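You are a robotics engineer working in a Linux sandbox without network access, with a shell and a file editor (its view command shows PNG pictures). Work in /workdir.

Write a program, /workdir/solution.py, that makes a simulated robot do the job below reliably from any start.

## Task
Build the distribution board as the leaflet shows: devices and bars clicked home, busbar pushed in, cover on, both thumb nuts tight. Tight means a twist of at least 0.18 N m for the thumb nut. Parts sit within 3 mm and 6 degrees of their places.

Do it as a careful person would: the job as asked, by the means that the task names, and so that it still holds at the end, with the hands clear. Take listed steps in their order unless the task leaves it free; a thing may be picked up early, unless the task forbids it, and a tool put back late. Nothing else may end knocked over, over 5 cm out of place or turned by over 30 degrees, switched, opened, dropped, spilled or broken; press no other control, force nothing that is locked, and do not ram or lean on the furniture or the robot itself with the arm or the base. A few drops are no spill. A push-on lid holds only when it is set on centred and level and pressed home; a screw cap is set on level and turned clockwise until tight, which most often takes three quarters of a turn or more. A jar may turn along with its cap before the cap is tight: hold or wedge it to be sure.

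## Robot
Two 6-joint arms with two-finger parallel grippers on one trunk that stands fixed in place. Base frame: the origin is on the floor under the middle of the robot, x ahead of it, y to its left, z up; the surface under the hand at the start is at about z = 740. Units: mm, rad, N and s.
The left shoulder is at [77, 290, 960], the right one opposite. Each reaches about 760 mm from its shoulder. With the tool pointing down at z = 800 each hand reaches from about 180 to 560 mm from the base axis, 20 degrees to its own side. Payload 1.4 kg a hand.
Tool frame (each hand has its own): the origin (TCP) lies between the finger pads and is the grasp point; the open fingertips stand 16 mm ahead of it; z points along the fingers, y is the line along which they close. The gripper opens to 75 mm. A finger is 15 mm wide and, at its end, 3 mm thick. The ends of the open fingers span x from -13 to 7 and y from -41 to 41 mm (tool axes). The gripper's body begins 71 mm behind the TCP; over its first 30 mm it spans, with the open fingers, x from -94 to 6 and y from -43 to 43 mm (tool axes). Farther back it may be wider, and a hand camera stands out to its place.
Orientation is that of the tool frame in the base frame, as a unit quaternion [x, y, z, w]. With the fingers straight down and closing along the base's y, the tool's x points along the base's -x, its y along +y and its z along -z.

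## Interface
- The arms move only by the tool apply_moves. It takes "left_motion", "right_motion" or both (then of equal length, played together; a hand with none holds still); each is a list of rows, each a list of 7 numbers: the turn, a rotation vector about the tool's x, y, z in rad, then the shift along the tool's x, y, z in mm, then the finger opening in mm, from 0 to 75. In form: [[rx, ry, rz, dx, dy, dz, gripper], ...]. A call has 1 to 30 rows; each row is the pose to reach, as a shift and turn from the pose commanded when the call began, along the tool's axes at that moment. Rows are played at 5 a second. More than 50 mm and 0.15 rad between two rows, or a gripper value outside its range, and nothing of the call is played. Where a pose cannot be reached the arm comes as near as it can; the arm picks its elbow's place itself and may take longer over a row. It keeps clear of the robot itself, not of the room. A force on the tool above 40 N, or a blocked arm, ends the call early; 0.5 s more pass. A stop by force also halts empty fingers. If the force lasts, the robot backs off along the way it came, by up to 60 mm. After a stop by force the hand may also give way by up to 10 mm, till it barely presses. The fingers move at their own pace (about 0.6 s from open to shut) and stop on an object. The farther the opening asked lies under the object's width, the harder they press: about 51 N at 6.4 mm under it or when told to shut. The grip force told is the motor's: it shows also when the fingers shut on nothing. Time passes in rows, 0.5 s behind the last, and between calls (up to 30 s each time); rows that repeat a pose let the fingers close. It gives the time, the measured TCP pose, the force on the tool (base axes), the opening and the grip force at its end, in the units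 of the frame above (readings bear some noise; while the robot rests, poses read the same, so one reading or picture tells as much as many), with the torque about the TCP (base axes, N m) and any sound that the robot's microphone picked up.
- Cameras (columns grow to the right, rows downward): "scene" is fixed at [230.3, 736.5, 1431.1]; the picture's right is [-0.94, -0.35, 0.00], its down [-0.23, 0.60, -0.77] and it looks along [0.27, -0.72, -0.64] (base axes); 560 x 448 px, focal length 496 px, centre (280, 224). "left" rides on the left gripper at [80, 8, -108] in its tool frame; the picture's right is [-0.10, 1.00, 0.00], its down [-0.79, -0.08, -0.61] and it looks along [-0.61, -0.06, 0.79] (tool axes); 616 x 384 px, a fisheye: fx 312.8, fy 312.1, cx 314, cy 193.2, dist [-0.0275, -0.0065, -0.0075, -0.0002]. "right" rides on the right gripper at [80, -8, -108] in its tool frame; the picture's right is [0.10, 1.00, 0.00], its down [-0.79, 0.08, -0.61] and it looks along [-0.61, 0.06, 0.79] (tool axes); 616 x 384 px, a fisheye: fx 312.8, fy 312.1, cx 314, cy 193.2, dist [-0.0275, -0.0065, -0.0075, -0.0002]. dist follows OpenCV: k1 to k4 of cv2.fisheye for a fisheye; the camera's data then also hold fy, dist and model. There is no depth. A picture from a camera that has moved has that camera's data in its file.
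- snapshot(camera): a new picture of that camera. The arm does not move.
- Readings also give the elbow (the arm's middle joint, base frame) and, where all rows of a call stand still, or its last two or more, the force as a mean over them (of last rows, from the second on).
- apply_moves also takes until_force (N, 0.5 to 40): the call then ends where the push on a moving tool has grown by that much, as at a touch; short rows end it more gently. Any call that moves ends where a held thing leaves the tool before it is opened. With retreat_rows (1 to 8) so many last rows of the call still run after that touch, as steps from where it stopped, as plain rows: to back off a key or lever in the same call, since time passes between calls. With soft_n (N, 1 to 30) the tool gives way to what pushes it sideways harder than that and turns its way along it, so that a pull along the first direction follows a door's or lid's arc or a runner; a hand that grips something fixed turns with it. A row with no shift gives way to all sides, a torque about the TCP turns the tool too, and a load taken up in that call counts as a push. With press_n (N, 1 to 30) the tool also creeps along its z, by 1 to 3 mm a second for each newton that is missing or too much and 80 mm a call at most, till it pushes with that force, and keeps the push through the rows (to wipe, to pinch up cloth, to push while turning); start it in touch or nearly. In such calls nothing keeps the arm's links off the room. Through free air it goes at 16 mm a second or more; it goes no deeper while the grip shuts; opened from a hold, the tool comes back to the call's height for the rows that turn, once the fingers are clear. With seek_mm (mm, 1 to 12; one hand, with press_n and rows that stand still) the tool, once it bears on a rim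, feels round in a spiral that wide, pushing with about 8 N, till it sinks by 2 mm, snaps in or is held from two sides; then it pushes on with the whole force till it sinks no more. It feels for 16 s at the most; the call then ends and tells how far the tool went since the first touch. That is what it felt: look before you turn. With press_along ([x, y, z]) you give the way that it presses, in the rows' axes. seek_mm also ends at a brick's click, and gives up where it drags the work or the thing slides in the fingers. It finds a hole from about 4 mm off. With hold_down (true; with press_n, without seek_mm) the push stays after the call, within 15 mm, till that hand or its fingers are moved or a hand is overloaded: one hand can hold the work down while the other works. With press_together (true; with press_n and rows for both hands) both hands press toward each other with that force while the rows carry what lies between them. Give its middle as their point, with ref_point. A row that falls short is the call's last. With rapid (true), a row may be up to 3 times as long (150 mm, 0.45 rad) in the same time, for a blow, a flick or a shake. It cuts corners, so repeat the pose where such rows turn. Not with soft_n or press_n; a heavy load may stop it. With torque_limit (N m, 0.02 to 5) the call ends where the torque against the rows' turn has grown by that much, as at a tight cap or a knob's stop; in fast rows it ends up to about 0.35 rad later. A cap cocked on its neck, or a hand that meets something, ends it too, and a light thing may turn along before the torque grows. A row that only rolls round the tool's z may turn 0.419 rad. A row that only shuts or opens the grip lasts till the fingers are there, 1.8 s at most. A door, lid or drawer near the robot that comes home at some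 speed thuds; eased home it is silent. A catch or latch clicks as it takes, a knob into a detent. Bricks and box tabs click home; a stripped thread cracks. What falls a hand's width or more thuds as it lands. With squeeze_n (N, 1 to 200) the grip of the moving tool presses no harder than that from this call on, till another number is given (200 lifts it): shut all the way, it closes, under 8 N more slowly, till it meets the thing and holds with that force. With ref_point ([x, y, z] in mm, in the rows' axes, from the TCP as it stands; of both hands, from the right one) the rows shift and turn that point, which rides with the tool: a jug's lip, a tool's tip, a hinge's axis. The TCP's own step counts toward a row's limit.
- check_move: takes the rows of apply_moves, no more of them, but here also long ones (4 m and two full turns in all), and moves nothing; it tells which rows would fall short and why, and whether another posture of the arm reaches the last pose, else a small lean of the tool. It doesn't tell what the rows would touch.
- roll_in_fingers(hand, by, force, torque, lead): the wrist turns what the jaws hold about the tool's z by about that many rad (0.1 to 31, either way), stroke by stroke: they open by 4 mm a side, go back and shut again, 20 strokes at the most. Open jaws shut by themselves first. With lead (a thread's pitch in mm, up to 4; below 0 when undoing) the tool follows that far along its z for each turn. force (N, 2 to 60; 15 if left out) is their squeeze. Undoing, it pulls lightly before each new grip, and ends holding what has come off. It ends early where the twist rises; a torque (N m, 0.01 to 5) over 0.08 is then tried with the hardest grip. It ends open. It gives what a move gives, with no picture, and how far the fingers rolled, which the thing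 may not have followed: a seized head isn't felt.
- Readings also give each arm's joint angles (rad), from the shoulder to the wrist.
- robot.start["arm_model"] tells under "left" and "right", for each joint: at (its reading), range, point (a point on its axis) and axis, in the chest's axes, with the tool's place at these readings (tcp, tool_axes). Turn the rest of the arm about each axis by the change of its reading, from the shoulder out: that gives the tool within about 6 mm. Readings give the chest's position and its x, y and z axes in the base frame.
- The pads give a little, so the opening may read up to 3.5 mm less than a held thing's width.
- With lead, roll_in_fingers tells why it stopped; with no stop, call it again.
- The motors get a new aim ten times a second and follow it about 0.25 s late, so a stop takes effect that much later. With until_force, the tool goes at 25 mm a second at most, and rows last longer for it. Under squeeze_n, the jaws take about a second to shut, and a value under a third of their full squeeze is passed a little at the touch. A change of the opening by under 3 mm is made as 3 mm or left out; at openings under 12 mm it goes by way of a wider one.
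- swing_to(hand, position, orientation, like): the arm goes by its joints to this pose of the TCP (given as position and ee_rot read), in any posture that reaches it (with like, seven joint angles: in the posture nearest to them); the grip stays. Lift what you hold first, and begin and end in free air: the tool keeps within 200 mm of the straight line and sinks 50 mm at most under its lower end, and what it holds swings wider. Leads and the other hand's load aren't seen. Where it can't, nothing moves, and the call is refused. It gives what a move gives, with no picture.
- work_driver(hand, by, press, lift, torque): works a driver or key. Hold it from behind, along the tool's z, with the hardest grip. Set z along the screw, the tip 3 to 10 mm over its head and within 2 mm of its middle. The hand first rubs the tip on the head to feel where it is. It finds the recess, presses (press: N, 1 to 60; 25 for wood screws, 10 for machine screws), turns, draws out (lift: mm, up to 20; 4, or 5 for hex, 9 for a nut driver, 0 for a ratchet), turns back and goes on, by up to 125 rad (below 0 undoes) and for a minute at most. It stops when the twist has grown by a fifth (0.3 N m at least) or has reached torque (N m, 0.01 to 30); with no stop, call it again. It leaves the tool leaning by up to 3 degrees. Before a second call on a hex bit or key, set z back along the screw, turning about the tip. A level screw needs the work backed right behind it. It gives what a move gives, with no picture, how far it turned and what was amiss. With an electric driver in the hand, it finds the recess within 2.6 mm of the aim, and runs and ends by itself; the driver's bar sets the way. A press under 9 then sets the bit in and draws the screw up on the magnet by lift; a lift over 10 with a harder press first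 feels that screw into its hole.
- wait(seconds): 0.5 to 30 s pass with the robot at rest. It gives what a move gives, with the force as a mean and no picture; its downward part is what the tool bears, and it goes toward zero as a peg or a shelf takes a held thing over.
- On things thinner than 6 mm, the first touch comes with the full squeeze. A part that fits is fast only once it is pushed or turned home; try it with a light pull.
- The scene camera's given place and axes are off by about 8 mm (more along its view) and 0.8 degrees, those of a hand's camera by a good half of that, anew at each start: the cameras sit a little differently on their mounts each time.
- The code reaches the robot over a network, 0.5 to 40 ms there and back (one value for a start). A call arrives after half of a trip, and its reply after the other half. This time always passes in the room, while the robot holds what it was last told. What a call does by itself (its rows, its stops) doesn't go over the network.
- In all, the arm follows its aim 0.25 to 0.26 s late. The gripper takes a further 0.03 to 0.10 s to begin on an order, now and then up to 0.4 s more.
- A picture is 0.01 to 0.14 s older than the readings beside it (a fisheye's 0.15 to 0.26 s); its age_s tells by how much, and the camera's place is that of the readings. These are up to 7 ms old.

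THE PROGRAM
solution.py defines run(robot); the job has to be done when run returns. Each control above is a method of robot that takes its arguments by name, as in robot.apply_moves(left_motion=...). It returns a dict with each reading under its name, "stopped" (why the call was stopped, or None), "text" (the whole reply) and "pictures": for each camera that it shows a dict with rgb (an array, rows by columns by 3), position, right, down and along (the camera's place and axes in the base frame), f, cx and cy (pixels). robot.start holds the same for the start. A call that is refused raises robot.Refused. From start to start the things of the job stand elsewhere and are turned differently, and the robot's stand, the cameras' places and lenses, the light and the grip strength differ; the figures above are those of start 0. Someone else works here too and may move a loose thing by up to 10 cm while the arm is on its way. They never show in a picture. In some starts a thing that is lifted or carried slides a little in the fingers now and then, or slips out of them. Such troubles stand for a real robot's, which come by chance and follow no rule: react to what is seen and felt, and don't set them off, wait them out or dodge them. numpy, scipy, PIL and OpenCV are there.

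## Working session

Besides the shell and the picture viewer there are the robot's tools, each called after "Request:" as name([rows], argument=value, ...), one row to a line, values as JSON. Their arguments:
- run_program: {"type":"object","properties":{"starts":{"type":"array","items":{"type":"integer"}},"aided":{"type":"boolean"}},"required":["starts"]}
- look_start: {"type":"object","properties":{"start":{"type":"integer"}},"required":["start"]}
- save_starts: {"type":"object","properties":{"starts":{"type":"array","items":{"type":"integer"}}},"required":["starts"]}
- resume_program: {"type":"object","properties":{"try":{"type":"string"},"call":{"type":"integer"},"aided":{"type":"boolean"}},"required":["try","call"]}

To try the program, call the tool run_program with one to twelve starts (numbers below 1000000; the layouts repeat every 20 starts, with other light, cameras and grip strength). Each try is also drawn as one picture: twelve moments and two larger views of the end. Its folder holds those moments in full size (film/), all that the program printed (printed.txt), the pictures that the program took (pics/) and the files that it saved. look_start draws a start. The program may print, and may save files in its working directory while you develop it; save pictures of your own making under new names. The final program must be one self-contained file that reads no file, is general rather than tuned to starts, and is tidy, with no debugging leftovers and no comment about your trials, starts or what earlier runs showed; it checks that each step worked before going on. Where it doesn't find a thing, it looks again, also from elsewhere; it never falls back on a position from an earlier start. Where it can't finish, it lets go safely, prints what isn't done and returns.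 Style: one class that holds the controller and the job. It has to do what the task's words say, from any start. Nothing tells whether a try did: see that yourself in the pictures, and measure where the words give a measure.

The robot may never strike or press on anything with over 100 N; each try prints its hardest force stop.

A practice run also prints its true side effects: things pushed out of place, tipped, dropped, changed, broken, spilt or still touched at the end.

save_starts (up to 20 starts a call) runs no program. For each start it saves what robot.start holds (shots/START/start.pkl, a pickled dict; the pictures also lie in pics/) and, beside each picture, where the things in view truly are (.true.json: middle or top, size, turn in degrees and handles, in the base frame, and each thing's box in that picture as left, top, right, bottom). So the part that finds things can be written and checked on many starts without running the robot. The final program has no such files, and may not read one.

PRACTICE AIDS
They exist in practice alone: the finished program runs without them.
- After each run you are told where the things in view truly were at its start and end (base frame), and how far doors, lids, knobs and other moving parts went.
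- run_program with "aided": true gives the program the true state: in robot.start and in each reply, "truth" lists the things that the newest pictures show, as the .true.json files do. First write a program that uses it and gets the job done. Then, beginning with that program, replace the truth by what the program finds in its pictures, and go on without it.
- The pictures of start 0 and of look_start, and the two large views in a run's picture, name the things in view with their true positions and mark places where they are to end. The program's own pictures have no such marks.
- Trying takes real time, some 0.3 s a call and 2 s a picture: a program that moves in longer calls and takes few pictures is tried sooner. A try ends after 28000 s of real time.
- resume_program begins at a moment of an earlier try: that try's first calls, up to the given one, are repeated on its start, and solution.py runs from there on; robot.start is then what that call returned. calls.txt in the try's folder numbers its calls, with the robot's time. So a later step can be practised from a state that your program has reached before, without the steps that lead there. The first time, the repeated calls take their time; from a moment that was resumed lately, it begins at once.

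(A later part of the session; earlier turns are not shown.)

```bash
cd /workdir; awk '$1>=808 && $1<=850' runs/047_start341/log.txt | grep -v servo | cut -c1-150; echo; awk '$1>=521 && $1<=560' runs/040_start312/log.txt | grep -v servo | cut -c1-150 | head -30
```

```text
810.4   #674 r 24 rows [456.3 -86.  937.2] err [-0.4 -0.7 -1.9] F [ 2.2  0.4 -0.5] w 44.20 g 50.00  
812.5   #675 r 8 rows [ 492.8 -137.7  846.5] err [ 0.2 -1.3 -2. ] F [ 0.5  0.  -0.3] w 44.20 g 50.30  
813.2   #676 r 1 rows [ 493.  -137.7  846.7] err [ 0.4 -1.2 -1.7] F [ 0.2  0.1 -0.7] w 44.20 g 50.00  
813.2   #677 view 89 right
813.2 grip 0.47 167.50 [ 0.51 -0.19 -0.33  0.38  0.06  0.32]
813.2 local board 0.69 963.50 [ 1.3   0.07 -0.09  0.22 -0.   -0.05]
814.9   #678 r 1 rows [ 490.3 -131.8  841.8] err [ 0.6 -3.4 -2.5] F [ 1.1  0.4 -0.3] w 44.20 g 49.20  
815.6   #679 r 1 rows [ 489.  -128.9  843.1] err [-0.3 -2.9 -3. ] F [ 0.5  0.2 -0.5] w 44.20 g 49.60  
816.3   #680 r 1 rows [ 489.1 -128.8  843.4] err [-0.7 -3.1 -3.5] F [ 0.   0.1 -1. ] w 44.20 g 49.70  
817.0   #681 r 1 rows [ 490.9 -128.8  841. ] err [ 0.7 -3.4 -1.6] F [-2.3  0.4 -0.3] w 44.20 g 50.20  
817.8   #682 r 1 rows [ 490.3 -127.   834.8] err [ 0.8 -2.  -1.6] F [-0.2 -1.2 -0.3] w 44.20 g 50.40  
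818.5   #683 r 1 rows [ 488.4 -123.3  832. ] err [ 0.5 -2.2 -2.3] F [ 0.4 -0.3 -1.8] w 44.20 g 49.90  
819.2   #684 r 1 rows [ 488.3 -123.3  830. ] err [ 0.2 -2.1 -2.5] F [-0.5 -0.1 -0.3] w 44.20 g 49.50  
819.9   #685 r 1 rows [ 487.6 -123.9  829.9] err [-0.7 -2.6 -0.7] F [ 0.7  0.7 -0.6] w 44.20 g 50.00  
820.6   #686 r 1 rows [ 488.2 -123.7  827.3] err [-0.8 -2.7 -1.5] F [-1.3  0.1 -0.9] w 44.20 g 49.80  
821.4   #687 r 1 rows [ 488.5 -123.5  826.9] err [-0.9 -2.7  0.1] F [ 0.3 -0.6 -0.2] w 44.20 g 49.60  
822.1   #688 r 1 rows [ 488.1 -123.3  824.1] err [-1.4 -2.5  0.5] F [-2.5  0.   1. ] w 44.20 g 50.30  
823.2   #689 r 3 rows [ 487.2 -120.3  824.8] err [  2.3 -12.8  -3.8] F [-0.6 -6.9  2.1] w 44.20 g 49.90  
824.1   #690 r 2 rows [ 487.1 -121.7  822.3] err [ 6.3 -0.9 21.7] F [ 0.4 -1.7  5. ] w 44.20 g 50.10  
824.1 SHORT 0.69 2.32 False
825.0   #691 r 2 rows [ 487.1 -123.4  820.1] err [13.4 13.2 48.7] F [ 0.3 -1.8 10.5] w 44.20 g 49.80  
825.0 PUSH 10 [ 0.68 -1.81 -1.59 -0.25 -0.29 -0.18]
826.0   #692 r 2 rows [ 486.5 -123.4  817.9] err [23.1 22.8 69.8] F [ 1.3 -1.  14.2] w 44.20 g 49.80  heard: snap
826.0 PUSH 15 [ 1.07 -2.79 -3.83 -0.53 -0.58 -0.23]
827.3   #693 r 4 rows [ 487.9 -121.4  822.9] err [ 0.8  2.  11.8] F [ 2.4 -1.1  2.4] w 44.20 g 49.70  heard: pop
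827.3 SHORT 1.26 2.30 True
827.3 ENTERED True True
828.0   #694 r 1 rows [ 488.1 -121.8  823.6] err [-0.4 -1.7  0.8] F [ 0.5  1.1 -0.1] w 44.20 g 50.50  heard: snap
829.1   #695 r 2 rows [ 489.3 -121.8  823.5] err [ 0.8 -1.7  0.7] F [ 0.7 -1.1 -0.1] w 54.20 g 0.00  
830.4   #696 r 4 rows [ 488.1 -152.1  848.6] err [-1.9  0.3 -4.4] F [-0.3  0.5 -0.3] w 54.20 g 0.10  
831.2   #697 r 1 rows [ 488.6 -152.3  849. ] err [-1.4  0.1 -4. ] F [-0.2  1.1 -1.3] w 54.20 g 0.00  
831.2   #698 view 90 right
831.2 local board 0.71 880.50 [ 1.39  0.32  0.25  0.19 -0.05 -0.19]
831.2 INSPECT arrester socket 0.50 200.50 [ 0.34 -0.36 -0.29 -0.47 -0.09 -0.6 ]
831.2 CHECKPOINT step 698
831.2 PLAN end stop right 14.491109 w 29.00 lean 5.00 5.00 skew 0 at [ 583. -244.  745.] [ 271.5  -474.72  744.9 ] real 1084 cpu 104
835.7   #699 r 9 rows [ 594.3 -232.6  809.8] err [ 1.2 -0.7  2.1] F [ 4.3  0.8 -0.8] w 39.30 g 0.00  
836.4   #700 r 1 rows [ 592.9 -233.   807.8] err [-0.3 -1.1  0.1] F [ 0.3 -0.4  0.4] w 39.30 g 0.10  
837.1   #701 r 1 rows [ 592.9 -233.   807.8] err [-0.3 -1.1  0.1] F [1.  0.5 0.3] w 39.30 g 0.00  
837.1   #702 view 91 right
837.1 refit end stop 0.37 0.72 110.00 [-0.28  0.75 -0.1 ] 0.38
837.1 aim 0.86 2.07 0.69
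838.4   #703 r 2 rows [ 594.2 -230.1  788.7] err [ 1.  -1.1  3.9] F [-0.4  0.6 -0.1] w 39.30 g 0.00  
839.1   #704 r 1 rows [ 593.  -229.6  783.6] err [ 0.5 -1.4  1.6] F [-1.5  0.4 -0.3] w 39.30 g 0.00  
840.0   #705 r 2 rows [ 594.2 -227.7  771.4] err [ 1.3 -1.3  2.4] F [-2.5  0.3  1.2] w 39.30 g 0.10  
841.0   #706 r 1 rows [ 593.8 -226.5  763.4] err [ 1.2 -0.9  2.7] F [ 3.4 -0.5 -1.2] w 39.30 g 0.20  
842.1   #707 r 2 rows [ 593.9 -227.2  762.5] err [ 1.3 -1.6  1.8] F [ 0.7 -0.2  0.9] w 27.90 g 50.20  
843.0   #708 r 2 rows [ 593.9 -227.2  762.5] err [ 1.3 -1.6  1.8] F [ 1.1 -0.9  0.7] w 27.90 g 50.40  
843.9   #709 r 2 rows [ 589.8 -228.8  771.6] err [-3.  -2.5 -6.2] F [ 0.4  0.2 -1.1] w 27.90 g 49.80  
847.1   #710 r 13 rows [ 295.6 -457.1  773.9] err [ 2.  -0.9  0.1] F [-0.2  1.   0.6] w 27.90 g 50.00  
847.8   #711 r 1 rows [ 294.5 -457.   773.9] err [ 0.8 -0.7  0.1] F [-0.1  1.8 -0.6] w 27.90 g 49.50  
847.8   #712 view 92 right
847.8 grip 0.55 70.00 [ 0.16  0.1  -1.65 -0.02  0.44  0.21]
848.6   #713 r 1 rows [ 294.2 -456.4  762.9] err [ 0.6 -0.4  0.5] F [0.2 0.4 0.2] w 27.90 g 49.80  
849.9   #714 r 4 rows [ 294.2 -455.7  755. ] err [-0.7 -0.4  5.8] F [-0.9  0.6  3.6] w 27.90 g 49.80  
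849.9 down [-0.59  0.43  0.53  0.15  0.22 -0.09]

521.8   #386 r 2 rows [ 562.8 -184.6  771.5] err [ -5.   -0.8 -24.6] F [ -1.2  -0.2 -11.2] w 54.90 g 59.10  
522.5   #387 r 1 rows [ 563.1 -184.6  772.4] err [ -2.3  -0.1 -29.3] F [  4.7   1.6 -14.4] w 54.90 g 58.80  
523.5   #388 r 1 rows [ 561.9 -184.4  771.5] err [  0.9   1.3 -29.7] F [ -1.    0.8 -14.4] w 54.90 g 59.30  
523.5 ENTERED False False
524.5   #389 r 2 rows [ 561.9 -184.1  771.3] err [ -0.    0.4 -16.7] F [  0.3  -0.7 -10.2] w 54.90 g 58.80  
524.5 CHECKPOINT step 389
527.6   #390 r 10 rows [ 418.2 -366.7  793.6] err [-3.5  2.2 12.7] F [ 0.   0.5 -0.6] w 54.90 g 58.70  heard: pop
528.4   #391 r 1 rows [ 417.7 -366.3  793.9] err [-3.5  2.3 11.2] F [-0.4  0.3 -0.5] w 54.90 g 58.60  
528.4   #392 view 70 right
528.4 grip 0.70 119.00 [ 1.11 -0.06 -1.64 -0.23 -1.55  0.36]
529.4   #393 r 2 rows [ 423.5 -368.4  783.4] err [ 2.7 -0.4 14.5] F [-2.2  0.7 -0.4] w 54.90 g 59.30  
530.2   #394 r 1 rows [ 420.4 -366.8  772. ] err [ 1.9  0.9 13.1] F [-2.   0.3 -0.3] w 54.90 g 59.10  
530.9   #395 r 1 rows [ 420.5 -367.5  769.4] err [ 1.8  1.  12.7] F [-0.2  0.7 -0.6] w 54.90 g 59.30  
532.5   #396 r 5 rows [ 416.9 -367.2  760.7] err [ 5.4  0.3 19.3] F [0.1 0.5 4.3] w 54.90 g 58.00  
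532.5 down [ 2.81 -3.25 -1.57 -0.37 -0.7   0.04]
533.2   #397 r 1 rows [ 415.9 -367.6  763.1] err [0.  0.  8.6] F [ 0.3 -0.6  0.8] w 54.90 g 59.00  
534.2   #398 r 2 rows [ 416.4 -367.5  763.4] err [0.5 0.1 8.9] F [0.3 0.6 1.1] w 65.70 g 0.20  
535.3   #399 r 3 rows [ 411.2 -360.4  803.8] err [ 1.3 -0.   9.3] F [-1.2  0.1 -0.7] w 65.70 g 0.00  
535.3 PLAN earth bar right 3.04 w 14.00 lean 15.00 15.00 skew 0 at [ 436. -359.  751.] seat real 759 cpu 89
539.4   #400 r 14 rows [ 436.7 -363.5  826.6] err [ 2.1 -0.4 14. ] F [-0.5  0.5 -0.5] w 24.30 g 0.00  
540.1   #401 r 1 rows [ 436.7 -363.3  826.5] err [ 1.8 -0.1 12.2] F [-0.9 -0.7  0.6] w 24.30 g 0.00  
540.1   #402 view 71 right
540.1 refit earth bar 0.79 0.40 126.00 [-4.04  0.57  0.07] 1.01
540.1 aim 0.47 1.46 4.10
541.4   #403 r 3 rows [ 428.1 -364.8  801.5] err [ 2.2  1.1 11.1] F [0.3 0.  0.1] w 24.30 g 0.10  
542.2   #404 r 1 rows [ 427.4 -364.7  794.7] err [ 3.3  2.  12.1] F [-3.3  0.8  1.5] w 24.30 g 0.00  
543.0   #405 r 1 rows [ 426.8 -366.1  792. ] err [ 3.9  1.5 12.4] F [-0.6 -0.6 -0.1] w 24.30 g 0.20  
543.9   #406 r 2 rows [ 421.6 -367.9  777.8] err [ 2.7  1.7 12.7] F [-0.7 -0.4  0.4] w 24.30 g 0.10  
544.8   #407 r 1 rows [ 422.5 -369.8  769. ] err [ 4.5  1.3 12.3] F [ 1.3  0.4 -0.4] w 24.30 g 0.10  
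545.9   #408 r 2 rows [ 421.6 -370.6  768.6] err [ 3.6  0.5 11.9] F [-0.6 -0.6  0.4] w 12.90 g 58.70  
```

```bash
cd /workdir && cmp solution.py tmp/final_1555.py && echo same && wc -l solution.py && diff -rq src tmp/src_1555; ls
```

```text
same
2424 solution.py
dev
pics
runs
shots
solution.py
src
start0
tmp
```

```bash
cd /workdir && cat src/p_handle.py
```

```text
    # ---- handling parts

    def best_fit(self, views, form, expected, starts, others, firm, enough):
        """Fits a shape from one start after another, till one of them shows enough of its edges."""
        best = Record(score=-1)
        for start in starts:
            best = max(best, fit_pose(views, form, start, REACHES, others, firm, expected), key=lambda fit: fit.score)
            if best.score > enough:
                break
        return best

    def refit(self, part, view, spread=15):
        """Fits a loose part, whose place is known within some millimetres, to a view."""
        starts = [shift(x, y) @ part.pose for x, y in itertools.product((0, -spread / 2, spread / 2), repeat=2)]
        return self.best_fit([view], part.sort.form, part.pose, starts, self.things(without=part),
                             leeway(part.sort, part.pose, spread, 10), 0.55)

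    def locate(self, part, view, spread=15):
        """The pose at which a view shows a loose part, or None if it is gone. A hidden part is taken on trust."""
        fit = self.refit(part, view, spread)
        gain, area = colour_gain(view, part.sort.form, fit.pose, self.things(without=part), 2)
        self.log("refit", part.sort.name, fit.score, gain / (area + 1), fit.count, fit.pose[:3, 3] - part.pose[:3, 3], apart(fit.pose, part.pose)[1])  # dev
        if fit.count < 20:
            return part.pose
        if credit(Record(edges=fit.score, colours=gain / (area + 1))) < 0.3 or gain < -0.25 * area:
            self.lose(part)
            return None
        part.pose = grounded(part.sort, fit.pose) if resting(part.sort, part.pose) else fit.pose
        return fit.pose

    def check_grip(self, view):
        """Finds how the part sits in the fingers; tells whether that is about as expected."""
        arm = view.arm
        form, expected = arm.held.sort.form, self.pose(arm)
        slides = [np.eye(4), shift(z=6), shift(x=6), shift(x=-6)] + [turn(Y, degrees) for degrees in (-10, 10, -22, 22)]
        starts = [self.tool(arm) @ shift(*PAD) @ slide @ shift(*-PAD) @ inverse(arm.grip) for slide in slides]
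        firm = firmness(arm.grip @ shift(*PAD), (4, 0.4, 4), (1, 6, 1))
        fit = max(fit_pose([view], form, expected, (5, 3, 2, 2), self.things(), firm, expected),
                  self.best_fit([view], form, expected, starts, self.things(), firm, 0.5),
                  key=lambda option: option.score - apart(option.pose, expected)[0] / 100)
        self.log("grip", fit.score, fit.count, untwist(inverse(arm.grip) @ inverse(fit.pose) @ self.tool(arm)) * [1, 1, 1, 57, 57, 57])  # dev
        arm.grip = inverse(fit.pose) @ self.tool(arm)
        return apart(fit.pose, expected)[0] < 5

    def holding(self, arm):
        """Tells whether a hand still holds its part; if not, that part counts as lost."""
        if self.slipped(arm):
            self.log("LOST", arm.held.sort.name, self.read(arm, "width"), arm.width)  # dev
            part, tool = arm.held, self.tool(arm)
            self.let_go(arm)
            self.lose(part)
            self.mishaps.append((arm, tool))
        return arm.held is not None

    def take_aim(self, part, move):
        """Brings the open hand before a loose part; gives the tool pose that takes it, or None if the move won't do."""
        def tool_at(pose):
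            return skewed(pose @ move.grip, move.skew)

        arm, planned = move.arm, tool_at(part.pose)
        sight = unit(middle_of(part) - (planned @ shift(z=-HOVER) @ arm.mount)[:3, 3])
        # A low camera hardly tells how far away a part is, so it looks from above first.
        overview = sight[2] > -0.55 and self.look_at(arm, middle_of(part), 0.4 * sight - Z, 200)
        if overview and self.locate(part, overview) is None:
            return None
        hover = tool_at(part.pose) @ shift(z=-HOVER)
        if not self.travel(arm, self.posture(arm, hover), min(move.width + SPARE, 75)):
            return None
        seen = self.locate(part, self.snap(arm), 2 if overview else 15)
        if seen is None or np.greater(apart(tool_at(seen), hover @ shift(z=HOVER)), (16, 10)).any():
            return None
        cost = self.holding_cost(arm, tool_at(part.pose), move.width, self.obstacles(without=part))
        self.log("aim", cost, move.taking, apart(tool_at(part.pose), planned)[0])  # dev
        return tool_at(seen) if cost < move.taking + 4 or apart(tool_at(part.pose), planned)[0] < 3 else None

    def pick(self, part, move, lift=18):
        """Takes a loose part; tells whether it is held."""
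        arm, planned = move.arm, skewed(part.pose @ move.grip, move.skew)
        tool = self.take_aim(part, move)
        if tool is None:
            self.log("REPLAN")  # dev
            self.mishaps.append((arm, planned))
            return False
        arrived = (self.settle(arm, tool @ shift(z=-22), 1.6)
                   and np.linalg.norm(self.servo(arm, tool @ shift(z=-8))) < 9
                   and self.settle(arm, tool, 1.2, tries=3))
        if not arrived:
            self.log("BLOCKED PICK")  # dev
            self.mishaps.append((arm, planned))
            self.glide(arm, tool @ shift(z=-HOVER))
            return False
        off = untwist(inverse(tool) @ self.tool(arm))
        self.hold(arm, 2, 0)
        self.hold(arm, 2)
        arm.held, arm.grip, arm.width = part, move.grip @ twist(off * (1, 0, 1, 0, 1, 0)), move.width
        self.loose = [other for other in self.loose if other is not part]
        if self.holding(arm):
            self.glide(arm, shift(z=lift) @ self.pose(arm))
        return self.holding(arm)

    def let_go(self, arm, force=(0, 0, 0)):
        """Eases off, down to some force, opens the fingers and draws them back."""
        part, pose = arm.held, self.pose(arm)
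        eased = self.bearing(arm, pose, np.array(force))
        part.pose, arm.held, arm.grip = pose, None, np.eye(4)
        self.aim_at(arm, eased + 0.5 * arm.trim, 25.0)
        tool = self.tool(arm)
        self.hold(arm, 2, min(max(arm.width, self.read(arm, "width")) + SPARE, 75))
        self.glide(arm, tool @ shift(z=-HOVER), 14.0)

    def set_down(self, arm, place):
        """Stands the held part on the table; tells whether the hand is free."""
        part = arm.held
        arrived = self.travel(arm, self.posture(arm, shift(z=20) @ place))
        if arrived:
            self.check_grip(self.snap(arm))
        tool = shift(z=4) @ place @ arm.grip
        if not (arrived and np.isfinite(self.holding_cost(arm, tool, arm.width, self.obstacles()))):
            self.mishaps.append((arm, place @ arm.grip))
            return arm.held is None
        self.settle(arm, shift(z=7) @ place, 2.0)
        self.push(arm, shift(z=-2) @ place, -3 * Z, step=4.0)
        self.log("down", untwist(inverse(place) @ self.pose(arm)) * [1, 1, 1, 57, 57, 57])  # dev
        if self.holding(arm):
            self.let_go(arm)
            self.loose.append(part)
            part.pose = grounded(part.sort, part.pose)
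            if apart(part.pose, place)[1] > 15:
                self.lose(part)
        return True

    def put_back(self, arm):
        """Sets the held part down wherever that is easiest, tilted if it has turned too far in the fingers."""
        part, middle, solids = arm.held, arm.held.sort.middle, self.obstacles()
        level = self.free_places(part, ())[0]
        tilted = DOWN @ inverse(arm.grip)
        tilted = shift(*-carry(tilted, middle)[:2], -carry(tilted, part.sort.form.corners)[..., 2].min()) @ tilted
        places = np.concatenate([level, [shift(*carry(place, middle)[:2], TABLE_TOP) @ turn(Z, 40 * k) @ tilted
                                         for k, place in enumerate(level)]])
        tools = places @ arm.grip
        costs = (self.reach_costs(arm, tools) + np.linalg.norm(tools[:, :3, 3] - self.tool(arm)[:3, 3], axis=1) / 200
                 + np.repeat((0, 15), len(level)) + [self.table_cost(tool, arm.width) for tool in tools])
        options = [(costs[k] + self.room_cost(arm, tools[k], arm.width, solids), k) for k in costs.argsort()[:80]]
        return any(self.set_down(arm, places[k]) for cost, k in sorted(options)[:2] if np.isfinite(cost))

    def drag(self, part):
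        """Slides a part that is hard to take where it lies, with a fingertip on its top; tells whether it tried."""
        slide = self.plan_drag(part)
        if slide is None:
            return False
        arm, planned = slide.arm, middle_of(part)
        self.log("DRAG", part.sort.name, arm.name, planned, slide.way, slide.tool[:3, 2])  # dev
        arrived = self.travel(arm, self.posture(arm, shift(z=30) @ slide.tool @ shift(z=-20)), 0)
        seen = self.locate(part, self.snap(arm)) if arrived else None
        if seen is None or np.linalg.norm(carry(seen, part.sort.middle) - planned) > 15:
            self.mishaps.append((arm, slide.tool))
            return True
        tool = shift(*carry(seen, part.sort.middle) - planned) @ slide.tool
        self.settle(arm, shift(z=8) @ tool, 1.5)
        self.push(arm, tool, -4 * Z, TIP)
        steps = np.linspace(0, slide.way, int(np.linalg.norm(slide.way) / 5))
        self.play(arm, [self.bearing(arm, shift(*step) @ tool, -4 * Z, TIP) + arm.trim for step in steps])
        self.glide(arm, shift(z=30) @ self.tool(arm))
        part.pose = shift(*slide.way) @ part.pose
        self.lose(part)
        return True

    # ---- fitting parts

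    def sight_assembly(self, view, others):
        """The pose of the board as one view finds it, which is the most exact for that hand near that place."""
        form = joined([(BOARD, np.eye(4))] + [(part.sort.form, part.seat) for part in self.mounted])
        others = others + [(part.sort.form, part.pose) for part in self.loose]
        starts = [shift(*view.camera[:3, :2] @ step) @ self.board for step in itertools.product((0, -6, 6), repeat=2)]
        fit = self.best_fit([view], form, self.board, starts, others, firmness(np.eye(4), 2.5, 0.3), 0.4)
        self.log("local board", fit.score, fit.count, untwist(inverse(self.board) @ fit.pose) * [1, 1, 1, 57, 57, 57])  # dev
        return fit.pose

    def before(self, sort, seat, distance, aside=0.0):
        """The pose on the board of a part that is on its way into a seat."""
        return shift(*aside * sort.entry.aside - distance * sort.entry.way) @ seat

    def stand_by(self, arm, seat):
        """The posture in which a held part waits near its seat for the last look."""
        sort, solids, balls = arm.held.sort, self.obstacles(), self.riding_balls(arm, ())
        postures = [self.posture(arm, self.board @ self.before(sort, seat, sort.entry.lead + extra, aside))
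                    for extra, aside in ((5, 14), (5, 9), (17, 14), (17, 9), (32, 9))]
        rooms = [min(self.gap(arm, angles, solids, balls), 9, 200 * slack(arm.chain, angles)) for angles in postures]
        return postures[np.argmax(rooms)]

    def ease_in(self, arm, board, seat):
        """Creeps up to a seat, and enters it only once the part is in line; tells whether the way was free."""
        sort = arm.held.sort
        way, depth = board[:3, :3] @ sort.entry.way, sort.entry.depth
        if not self.settle(arm, board @ self.before(sort, seat, sort.entry.lead, 5), 1.5, tries=4):
            return False
        for distance in np.arange(sort.entry.lead - 5, depth + 7, -5):
            self.servo(arm, board @ self.before(sort, seat, distance, 5))
        distance = depth + 6.0
        while distance > 0:
            miss = self.servo(arm, board @ self.before(sort, seat, distance, 0.3))
            astray = np.linalg.norm(np.cross(miss, way))
            if astray > 7 or miss @ way < -11:
                return False
            distance -= 5 if distance < depth - 4 else 2.2 if astray < 0.9 or distance < depth + 1 else 0.6
        return True

    def drive(self, arm, pose, way, forces, point=(0, 0, 0)):
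        """Pushes harder and harder till something clicks, then eases off; tells whether it did."""
        clicks = self.clicks
        for force in forces:
            whole = self.push(arm, pose, force * way, point)
            self.log("PUSH", force, untwist(inverse(pose) @ self.pose(arm)) * [1, 1, 1, 57, 57, 57])  # dev
            if self.clicks > clicks or not whole:
                break
        self.push(arm, pose, 2 * way, point)
        return self.clicks > clicks

    def inspect(self, arm, part, seat):
        """Looks at a part that should be in its seat; tells whether it is, and the board's pose."""
        view = self.snap(arm)
        board = self.sight_assembly(view, [(part.sort.form, self.board @ seat)])
        others = [(form, board @ inverse(self.board) @ pose) for form, pose in self.fixtures()]
        starts = [board @ self.before(part.sort, seat, distance) for distance in (0, 5, part.sort.entry.depth)]
        fit = self.best_fit([view], part.sort.form, starts[0], starts, others, firmness(np.eye(4), 4, 3), 0.5)
        self.log("INSPECT", part.sort.name, fit.score, fit.count, untwist(inverse(board @ seat) @ fit.pose) * [1, 1, 1, 57, 57, 57])  # dev
        part.pose = self.board @ inverse(board) @ fit.pose
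        return fit.score > 0.25 and np.less(apart(fit.pose, board @ seat), (3.2, 5)).all(), board

    def press_home(self, part, seat, board):
        """Presses a part that lies in its seat with shut fingers; tells whether it clicked."""
        way, spot = board[:3, :3] @ part.sort.entry.way, carry(board @ seat, part.sort.entry.button)
        solids = solids_of(self.furniture() + self.things() + [(part.sort.form, self.board @ seat)])
        best = self.fingertip([carry(self.board @ seat, part.sort.entry.button)], way, solids)
        self.log("PRESS", best.cost, best.cost < 99 and (best.arm.name, best.tool[:3, 2]))  # dev
        if not np.isfinite(best.cost):
            return False
        arm, tool = best.arm, shift(*spot) @ best.tool
        self.loose.append(part)
        away = shift(*-14 * way) @ tool @ shift(z=-10)
        arrived = self.travel(arm, self.posture(arm, away), 0)
        self.loose.pop()
        if not arrived:
            self.mishaps.append((arm, tool))
            return False
        tool = self.sight_assembly(self.snap(arm), [(part.sort.form, part.pose)]) @ inverse(board) @ tool
        self.settle(arm, shift(*-5 * way) @ tool, 1.0)
        self.servo(arm, tool)
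        clicked = self.drive(arm, tool, unit(2 * way + tool[:3, 2]), (6, 14, 20, 24, 28, 32), TIP)
        self.glide(arm, away)
        return clicked

    def press_in(self, arm, board, seat):
        """Pushes the held part, which has entered its seat, as far as it goes; tells whether it is in, or nearly."""
        entry, clicks = arm.held.sort.entry, self.clicks
        way, snug = board[:3, :3] @ entry.way, board[:3, :3] @ entry.snug

        def near(short):
            miss = (board @ seat - self.pose(arm))[:3, 3]
            self.log("SHORT", miss @ way, np.linalg.norm(np.cross(miss, way)), self.clicks > clicks)  # dev
            return self.clicks > clicks or miss @ way < short and np.linalg.norm(np.cross(miss, way)) < short + 2

        if snug.any():
            self.push(arm, board @ seat, 0.5 * way + 4 * snug, step=8.0)
        self.push(arm, board @ seat, 5 * way + 2 * snug)
        if near(7) and self.clicks == clicks:
            self.drive(arm, board @ seat, way, (9,) if entry.button is None else (10, 15, 19, 23, 27))
        return near(3.5)

    def push_in(self, arm, board, seat):
        """Puts the held part into a seat, and tells whether it is home; one that sticks is drawn back."""
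        part, entry, clicks = arm.held, arm.held.sort.entry, self.clicks
        entered = self.ease_in(arm, board, seat) and self.press_in(arm, board, seat)
        clicked = self.clicks > clicks
        self.log("ENTERED", entered, clicked)  # dev
        if not self.holding(arm):
            return False
        if not (entered or clicked):
            arm.trim = np.zeros(6)
            self.glide(arm, board @ self.before(part.sort, inverse(board) @ self.pose(arm), entry.lead + 5, 2))
            return False
        self.let_go(arm, (entry.button is None) * 1.5 * board[:3, :3] @ entry.way)
        placed, board = self.inspect(arm, part, seat)
        if clicked or placed and (entry.button is None or any(self.press_home(part, seat, board) for _ in range(2))):
            return True
        self.loose.append(part)
        return False

    def tick_off(self, part, seat):
        part.seat, self.turned = seat, 0
        self.mounted.append(part)

    def install(self, arm, seat):
        """Brings the held part into a seat, in a few goes. One that has slid far in the fingers gets a second look."""
        part = arm.held
        for _ in range(4):
            if not (self.holding(arm) and self.travel(arm, self.stand_by(arm, seat))):
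                break
            view = self.snap(arm)
            if not self.check_grip(view):
                continue
            board = self.sight_assembly(view, [(part.sort.form, self.pose(arm))])
            hand = carry_balls(self.board @ seat @ arm.grip, np.vstack([arm.balls, finger_balls(arm.width)]))
            if clearance(self.obstacles(), hand) < -1.5:
                self.log("GRIP WONT DO")  # dev
                break
            if self.screw_on(arm, board @ seat) if part.sort is NUT else self.push_in(arm, board, seat):
                self.tick_off(part, seat)
                return
        self.mishaps.append((arm, self.board @ seat @ arm.grip))
```

```bash
cd /workdir && cat src/r_job.py src/z_run.py; cat src/q_nuts.py
```

```text
    # ---- the job

    def seat_of(self, part):
        return next(seat for sort, seat in LEAFLET[len(self.mounted):] if sort is part.sort)

    def advance(self, part, aside=False, shunned=()):
        """Makes one move that brings a part nearer to its seat; tells whether there was any to make."""
        if self.on_stud(part):
            return self.finish_nut(part)
        move = self.plan(part, self.seat_of(part), aside, shunned)
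        if not move.taking < 8 and len(shunned) < 2:
            for other in self.in_the_way(part):
                if not any(other is spared for spared in shunned) and self.advance(other, True, (*shunned, part)):
                    return True
        if not (move.taking < 10 and np.isfinite(move.cost)) and self.drag(part):
            return True
        if not np.isfinite(move.cost):
            self.log("NONE", part.sort.name)  # dev
            return False
        self.log_plan(part, move)  # dev
        if self.pick(part, move):
            if move.place is None:
                self.install(move.arm, move.seat)
            else:
                self.set_down(move.arm, move.place)
        return True

    def part_to_clear(self):
        """A loose part that lies awry, or that the growing assembly would hide, or None."""
        for part in self.loose:
            if not (part.cleared or self.on_stud(part)):
                now, later = (self.grip_costs(part.sort, part.pose, self.fixed_obstacles(mounted)).min()
                              for mounted in (self.mounted, self.mounted_before(part.sort, self.seat_of(part))))
                if later > min(now + 0.7, 5) or not resting(part.sort, part.pose):
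                    return part
                part.cleared = True
        return None

    def next_part(self):
        """The part for the leaflet's next step: one that was left on the board, or else the easiest to take."""
        return min(self.needed(), key=lambda part: (resting(part.sort, part.pose),
                                                    self.grip_costs(part.sort, part.pose, self.obstacles(part)).min()))

    def build(self):
        """Works through the leaflet, till it is done or one step has taken too many tries."""
        tries = 0
        while len(self.mounted) < len(LEAFLET) and tries < 28:
            count = len(self.mounted)
            self.checkpoint("step")  # dev
            if not all(any(self.put_back(arm) for _ in range(3)) for arm in self.arms if arm.held):
                break
            self.find_missing()
            if not self.needed():
                break
            part = self.part_to_clear() if tries < 14 else None
            if part:
                self.log("EARLY", part.sort.name)  # dev
                pose = part.pose
                part.cleared = not self.advance(part, True) or apart(pose, part.pose)[0] > 50
            elif not self.advance(part := self.next_part()):
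                self.lose(part)
                tries += 6
            tries = tries + 1 if len(self.mounted) == count else 0

    def work(self):
        """Does the job, takes the hands clear, and tells what is not done."""
        try:
            if self.look_round():
                self.build()
            else:
                print("The board was not found.")
        except (self.robot.Refused, ValueError, IndexError) as error:
            import traceback; traceback.print_exc()  # dev
            print("Stopped:", error)
        for arm in self.readiest_arms():
            if arm.held:
                self.put_back(arm)
            self.park(arm)
        for sort, _ in LEAFLET[len(self.mounted):]:
            print("Not done:", sort.name)
def run(robot):
    robot = Counting(robot)  # dev
    BoardBuilder(robot).work()
    # ---- thumb nuts

    def find_stud(self, arm, seat):
        """Feels the held nut onto its stud; tells whether it sank.

        The camera errs mostly along its line of sight, so the height of a touch also tells the error sideways."""
        sight = inverse(seat)[:3, :3] @ (seat[:3, 3] + STUD_TOP * Z - (self.tool(arm) @ arm.mount)[:3, 3])
        slant = sight[:2] / sight[2]

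        def place():
            return (inverse(seat) @ self.pose(arm))[:3, 3]

        def touch(spot, height):
            self.glide(arm, seat @ shift(*place()[:2], height + 7))
            self.settle(arm, seat @ shift(*spot, height + 6), 0.9, tries=5)
            self.servo(arm, seat @ shift(*spot, height + 2))
            self.push(arm, seat @ shift(*spot, height - 3), -2 * Z)
            return place()[2]

        # Of two touches this far apart, at least one meets the stud's top rather than the hole.
        top = max(touch(unit(slant)[::-1] * (aside, -aside), STUD_TOP) for aside in (3, -3))
        centre = slant * (top + FLEX - STUD_TOP)
        self.log("NUT top", top, centre)  # dev
        for attempt in range(4 if abs(top - STUD_TOP) < 8 else 0):
            touch(centre, top)
            drag = 1.0
            for count in range(10 + 5 * attempt):
                miss = place() - (*centre, top)
                self.log("  chord", count, miss, drag)  # dev
                if miss[2] < -1.8 or np.linalg.norm(miss[:2]) > 5.5:
                    break
                spot = centre + min(1.2 + 0.25 * count, 3.5) * np.array([np.cos(2.4 * count), np.sin(2.4 * count)])
                way = unit(spot - place()[:2])
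                self.push(arm, seat @ shift(*spot, top), seat[:3, :3] @ np.r_[drag * way, -2.5], step=6.0)
                drag = np.clip(drag + 0.25 * (spot - place()[:2]) @ way, 0, 4.5)
            self.push(arm, seat @ shift(*place()[:2], top - 6), -4 * Z)
            if 4.5 < top - place()[2] < 9 and np.linalg.norm(place()[:2] - centre) < 9:
                self.push(arm, self.pose(arm), -Z)
                return True
        return False

    def stroke_ends(self, arm, seat):
        """How far, in degrees, the hand may turn about a stud: counterclockwise and clockwise.
        A nearly stretched arm strays from its aim, so the elbow stays well bent."""
        solids, elbow = self.obstacles(), min(self.angles(arm)[2] - 0.1, 0.6)

        def free(degrees):
            tool = seat @ turn(Z, degrees) @ centred(arm.grip)
            return (slack_at(arm, tool) > 0.06 and motor_angles(arm.chain, arm.errors, tool)[2] > elbow
                    and np.isfinite(self.room_cost(arm, tool, arm.width, solids)))

        return [[0, *itertools.takewhile(free, range(0, 48 * step, step))][-1] for step in (5, -5)]

    def sweep(self, arm, seat, start, end, force=0):
        """Rows that turn the hand about a stud, bearing down on it."""
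        return [self.bearing(arm, seat @ turn(Z, degrees), -force * Z)
                for degrees in np.linspace(start, end, int(abs(end - start) / 7.5) + 2)]

    def grip_anew(self, arm, seat, start):
        """Lets go of a nut on its stud, turns the hand back and grips again; after a miss, less far back."""
        nut, end, rest = arm.held, arm.spin, self.sweep(arm, seat, arm.spin, arm.spin)
        arm.grip = centred(arm.grip)
        for quarters in range(4):
            back = self.sweep(arm, seat, arm.spin, spin := start + (end - start) * quarters // 4)
            openings = [0] * len(rest) + [arm.width + SPARE] * (len(back) + 2) + [0] * 3
            arm.held = None
            self.play(arm, rest + back[:1] + back + back[-1:] * 4, openings)
            arm.held, arm.spin, rest = nut, spin, []
            if not self.slipped(arm):
                break
            self.log("NUT MISSED", quarters)  # dev

    def turn_nut(self, arm, seat, start, end):
        """Turns the held nut in strokes between two angles, as far as a thread goes; tells whether it resists."""
        way, torque = np.sign(end - start), 0
        while self.holding(arm) and torque < TIGHT and -180 < self.turned < THREAD:
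            if arm.spin == end:
                self.grip_anew(arm, seat, start)
            else:
                step = way * min(abs(end - arm.spin), 3 if torque > 0.22 else 10 if self.turned > 5.5 * 360 else 52)
                self.play(arm, self.sweep(arm, seat, arm.spin, arm.spin + step, 3)[1:], 0)
                arm.spin, self.turned = arm.spin + step, self.turned - step
                torque = -way * self.read(arm, "ft_torque")[2]
                self.log("NUT step", self.turned, arm.spin, untwist(inverse(seat @ turn(Z, arm.spin)) @ self.pose(arm))[[0,1,2,5]] * [1,1,1,57.3], torque, self.read(arm, "width"), self.probe(arm, seat))  # dev
        return arm.held is not None and torque >= TIGHT

    def screw_down(self, arm, seat):
        """Turns down the held nut, which sits on its stud; tells whether it is tight. One that jams is taken off."""
        nut, arm.grip, arm.spin = arm.held, inverse(seat) @ self.tool(arm), 0
        start, end = self.stroke_ends(arm, seat)
        start -= (start - end) % 45 * (start - end > 45)
        self.log("NUT ends", start, end)  # dev
        if start - end > 15 and self.turn_nut(arm, seat, start, end):
            if self.turned > THREAD / 2:
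                self.let_go(arm)
                return True
            self.turn_nut(arm, seat, end, start)
        if arm.held and 0 < self.turned < THREAD:
            self.let_go(arm)
            self.lose(nut)
        elif arm.held:
            self.turned = 0
            self.glide(arm, shift(z=18) @ self.pose(arm))
        return False

    def screw_on(self, arm, seat):
        """Puts the held nut on its stud and turns it down; tells whether it is tight."""
        self.turned = 0
        if self.find_stud(arm, seat):
            return self.screw_down(arm, seat)
        self.glide(arm, shift(z=18) @ self.pose(arm))
        return False

    def on_stud(self, part):
        """Whether a loose part is a nut that sits on the stud whose turn it is."""
        sort, seat = LEAFLET[len(self.mounted)]
        place = inverse(self.board @ seat) @ part.pose
        return part.sort is sort is NUT and np.linalg.norm(place[:2, 3]) < 7 and place[2, 3] < STUD_TOP - 2

    def finish_nut(self, nut):
        """Goes on with a nut that sits on its stud; tells whether a hand can reach it."""
        move = self.plan(nut, self.seat_of(nut))
        self.log("RESUME NUT", move.cost, move.place is None, self.turned, (inverse(self.board @ move.seat) @ nut.pose)[:3, 3])  # dev
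        if np.isfinite(move.cost) and self.pick(nut, move, lift=0):
            seat = self.board @ move.seat
            if self.screw_down(move.arm, shift(*(self.pose(move.arm) - seat)[:2, 3]) @ seat):
                self.tick_off(nut, move.seat)
        return np.isfinite(move.cost)
```

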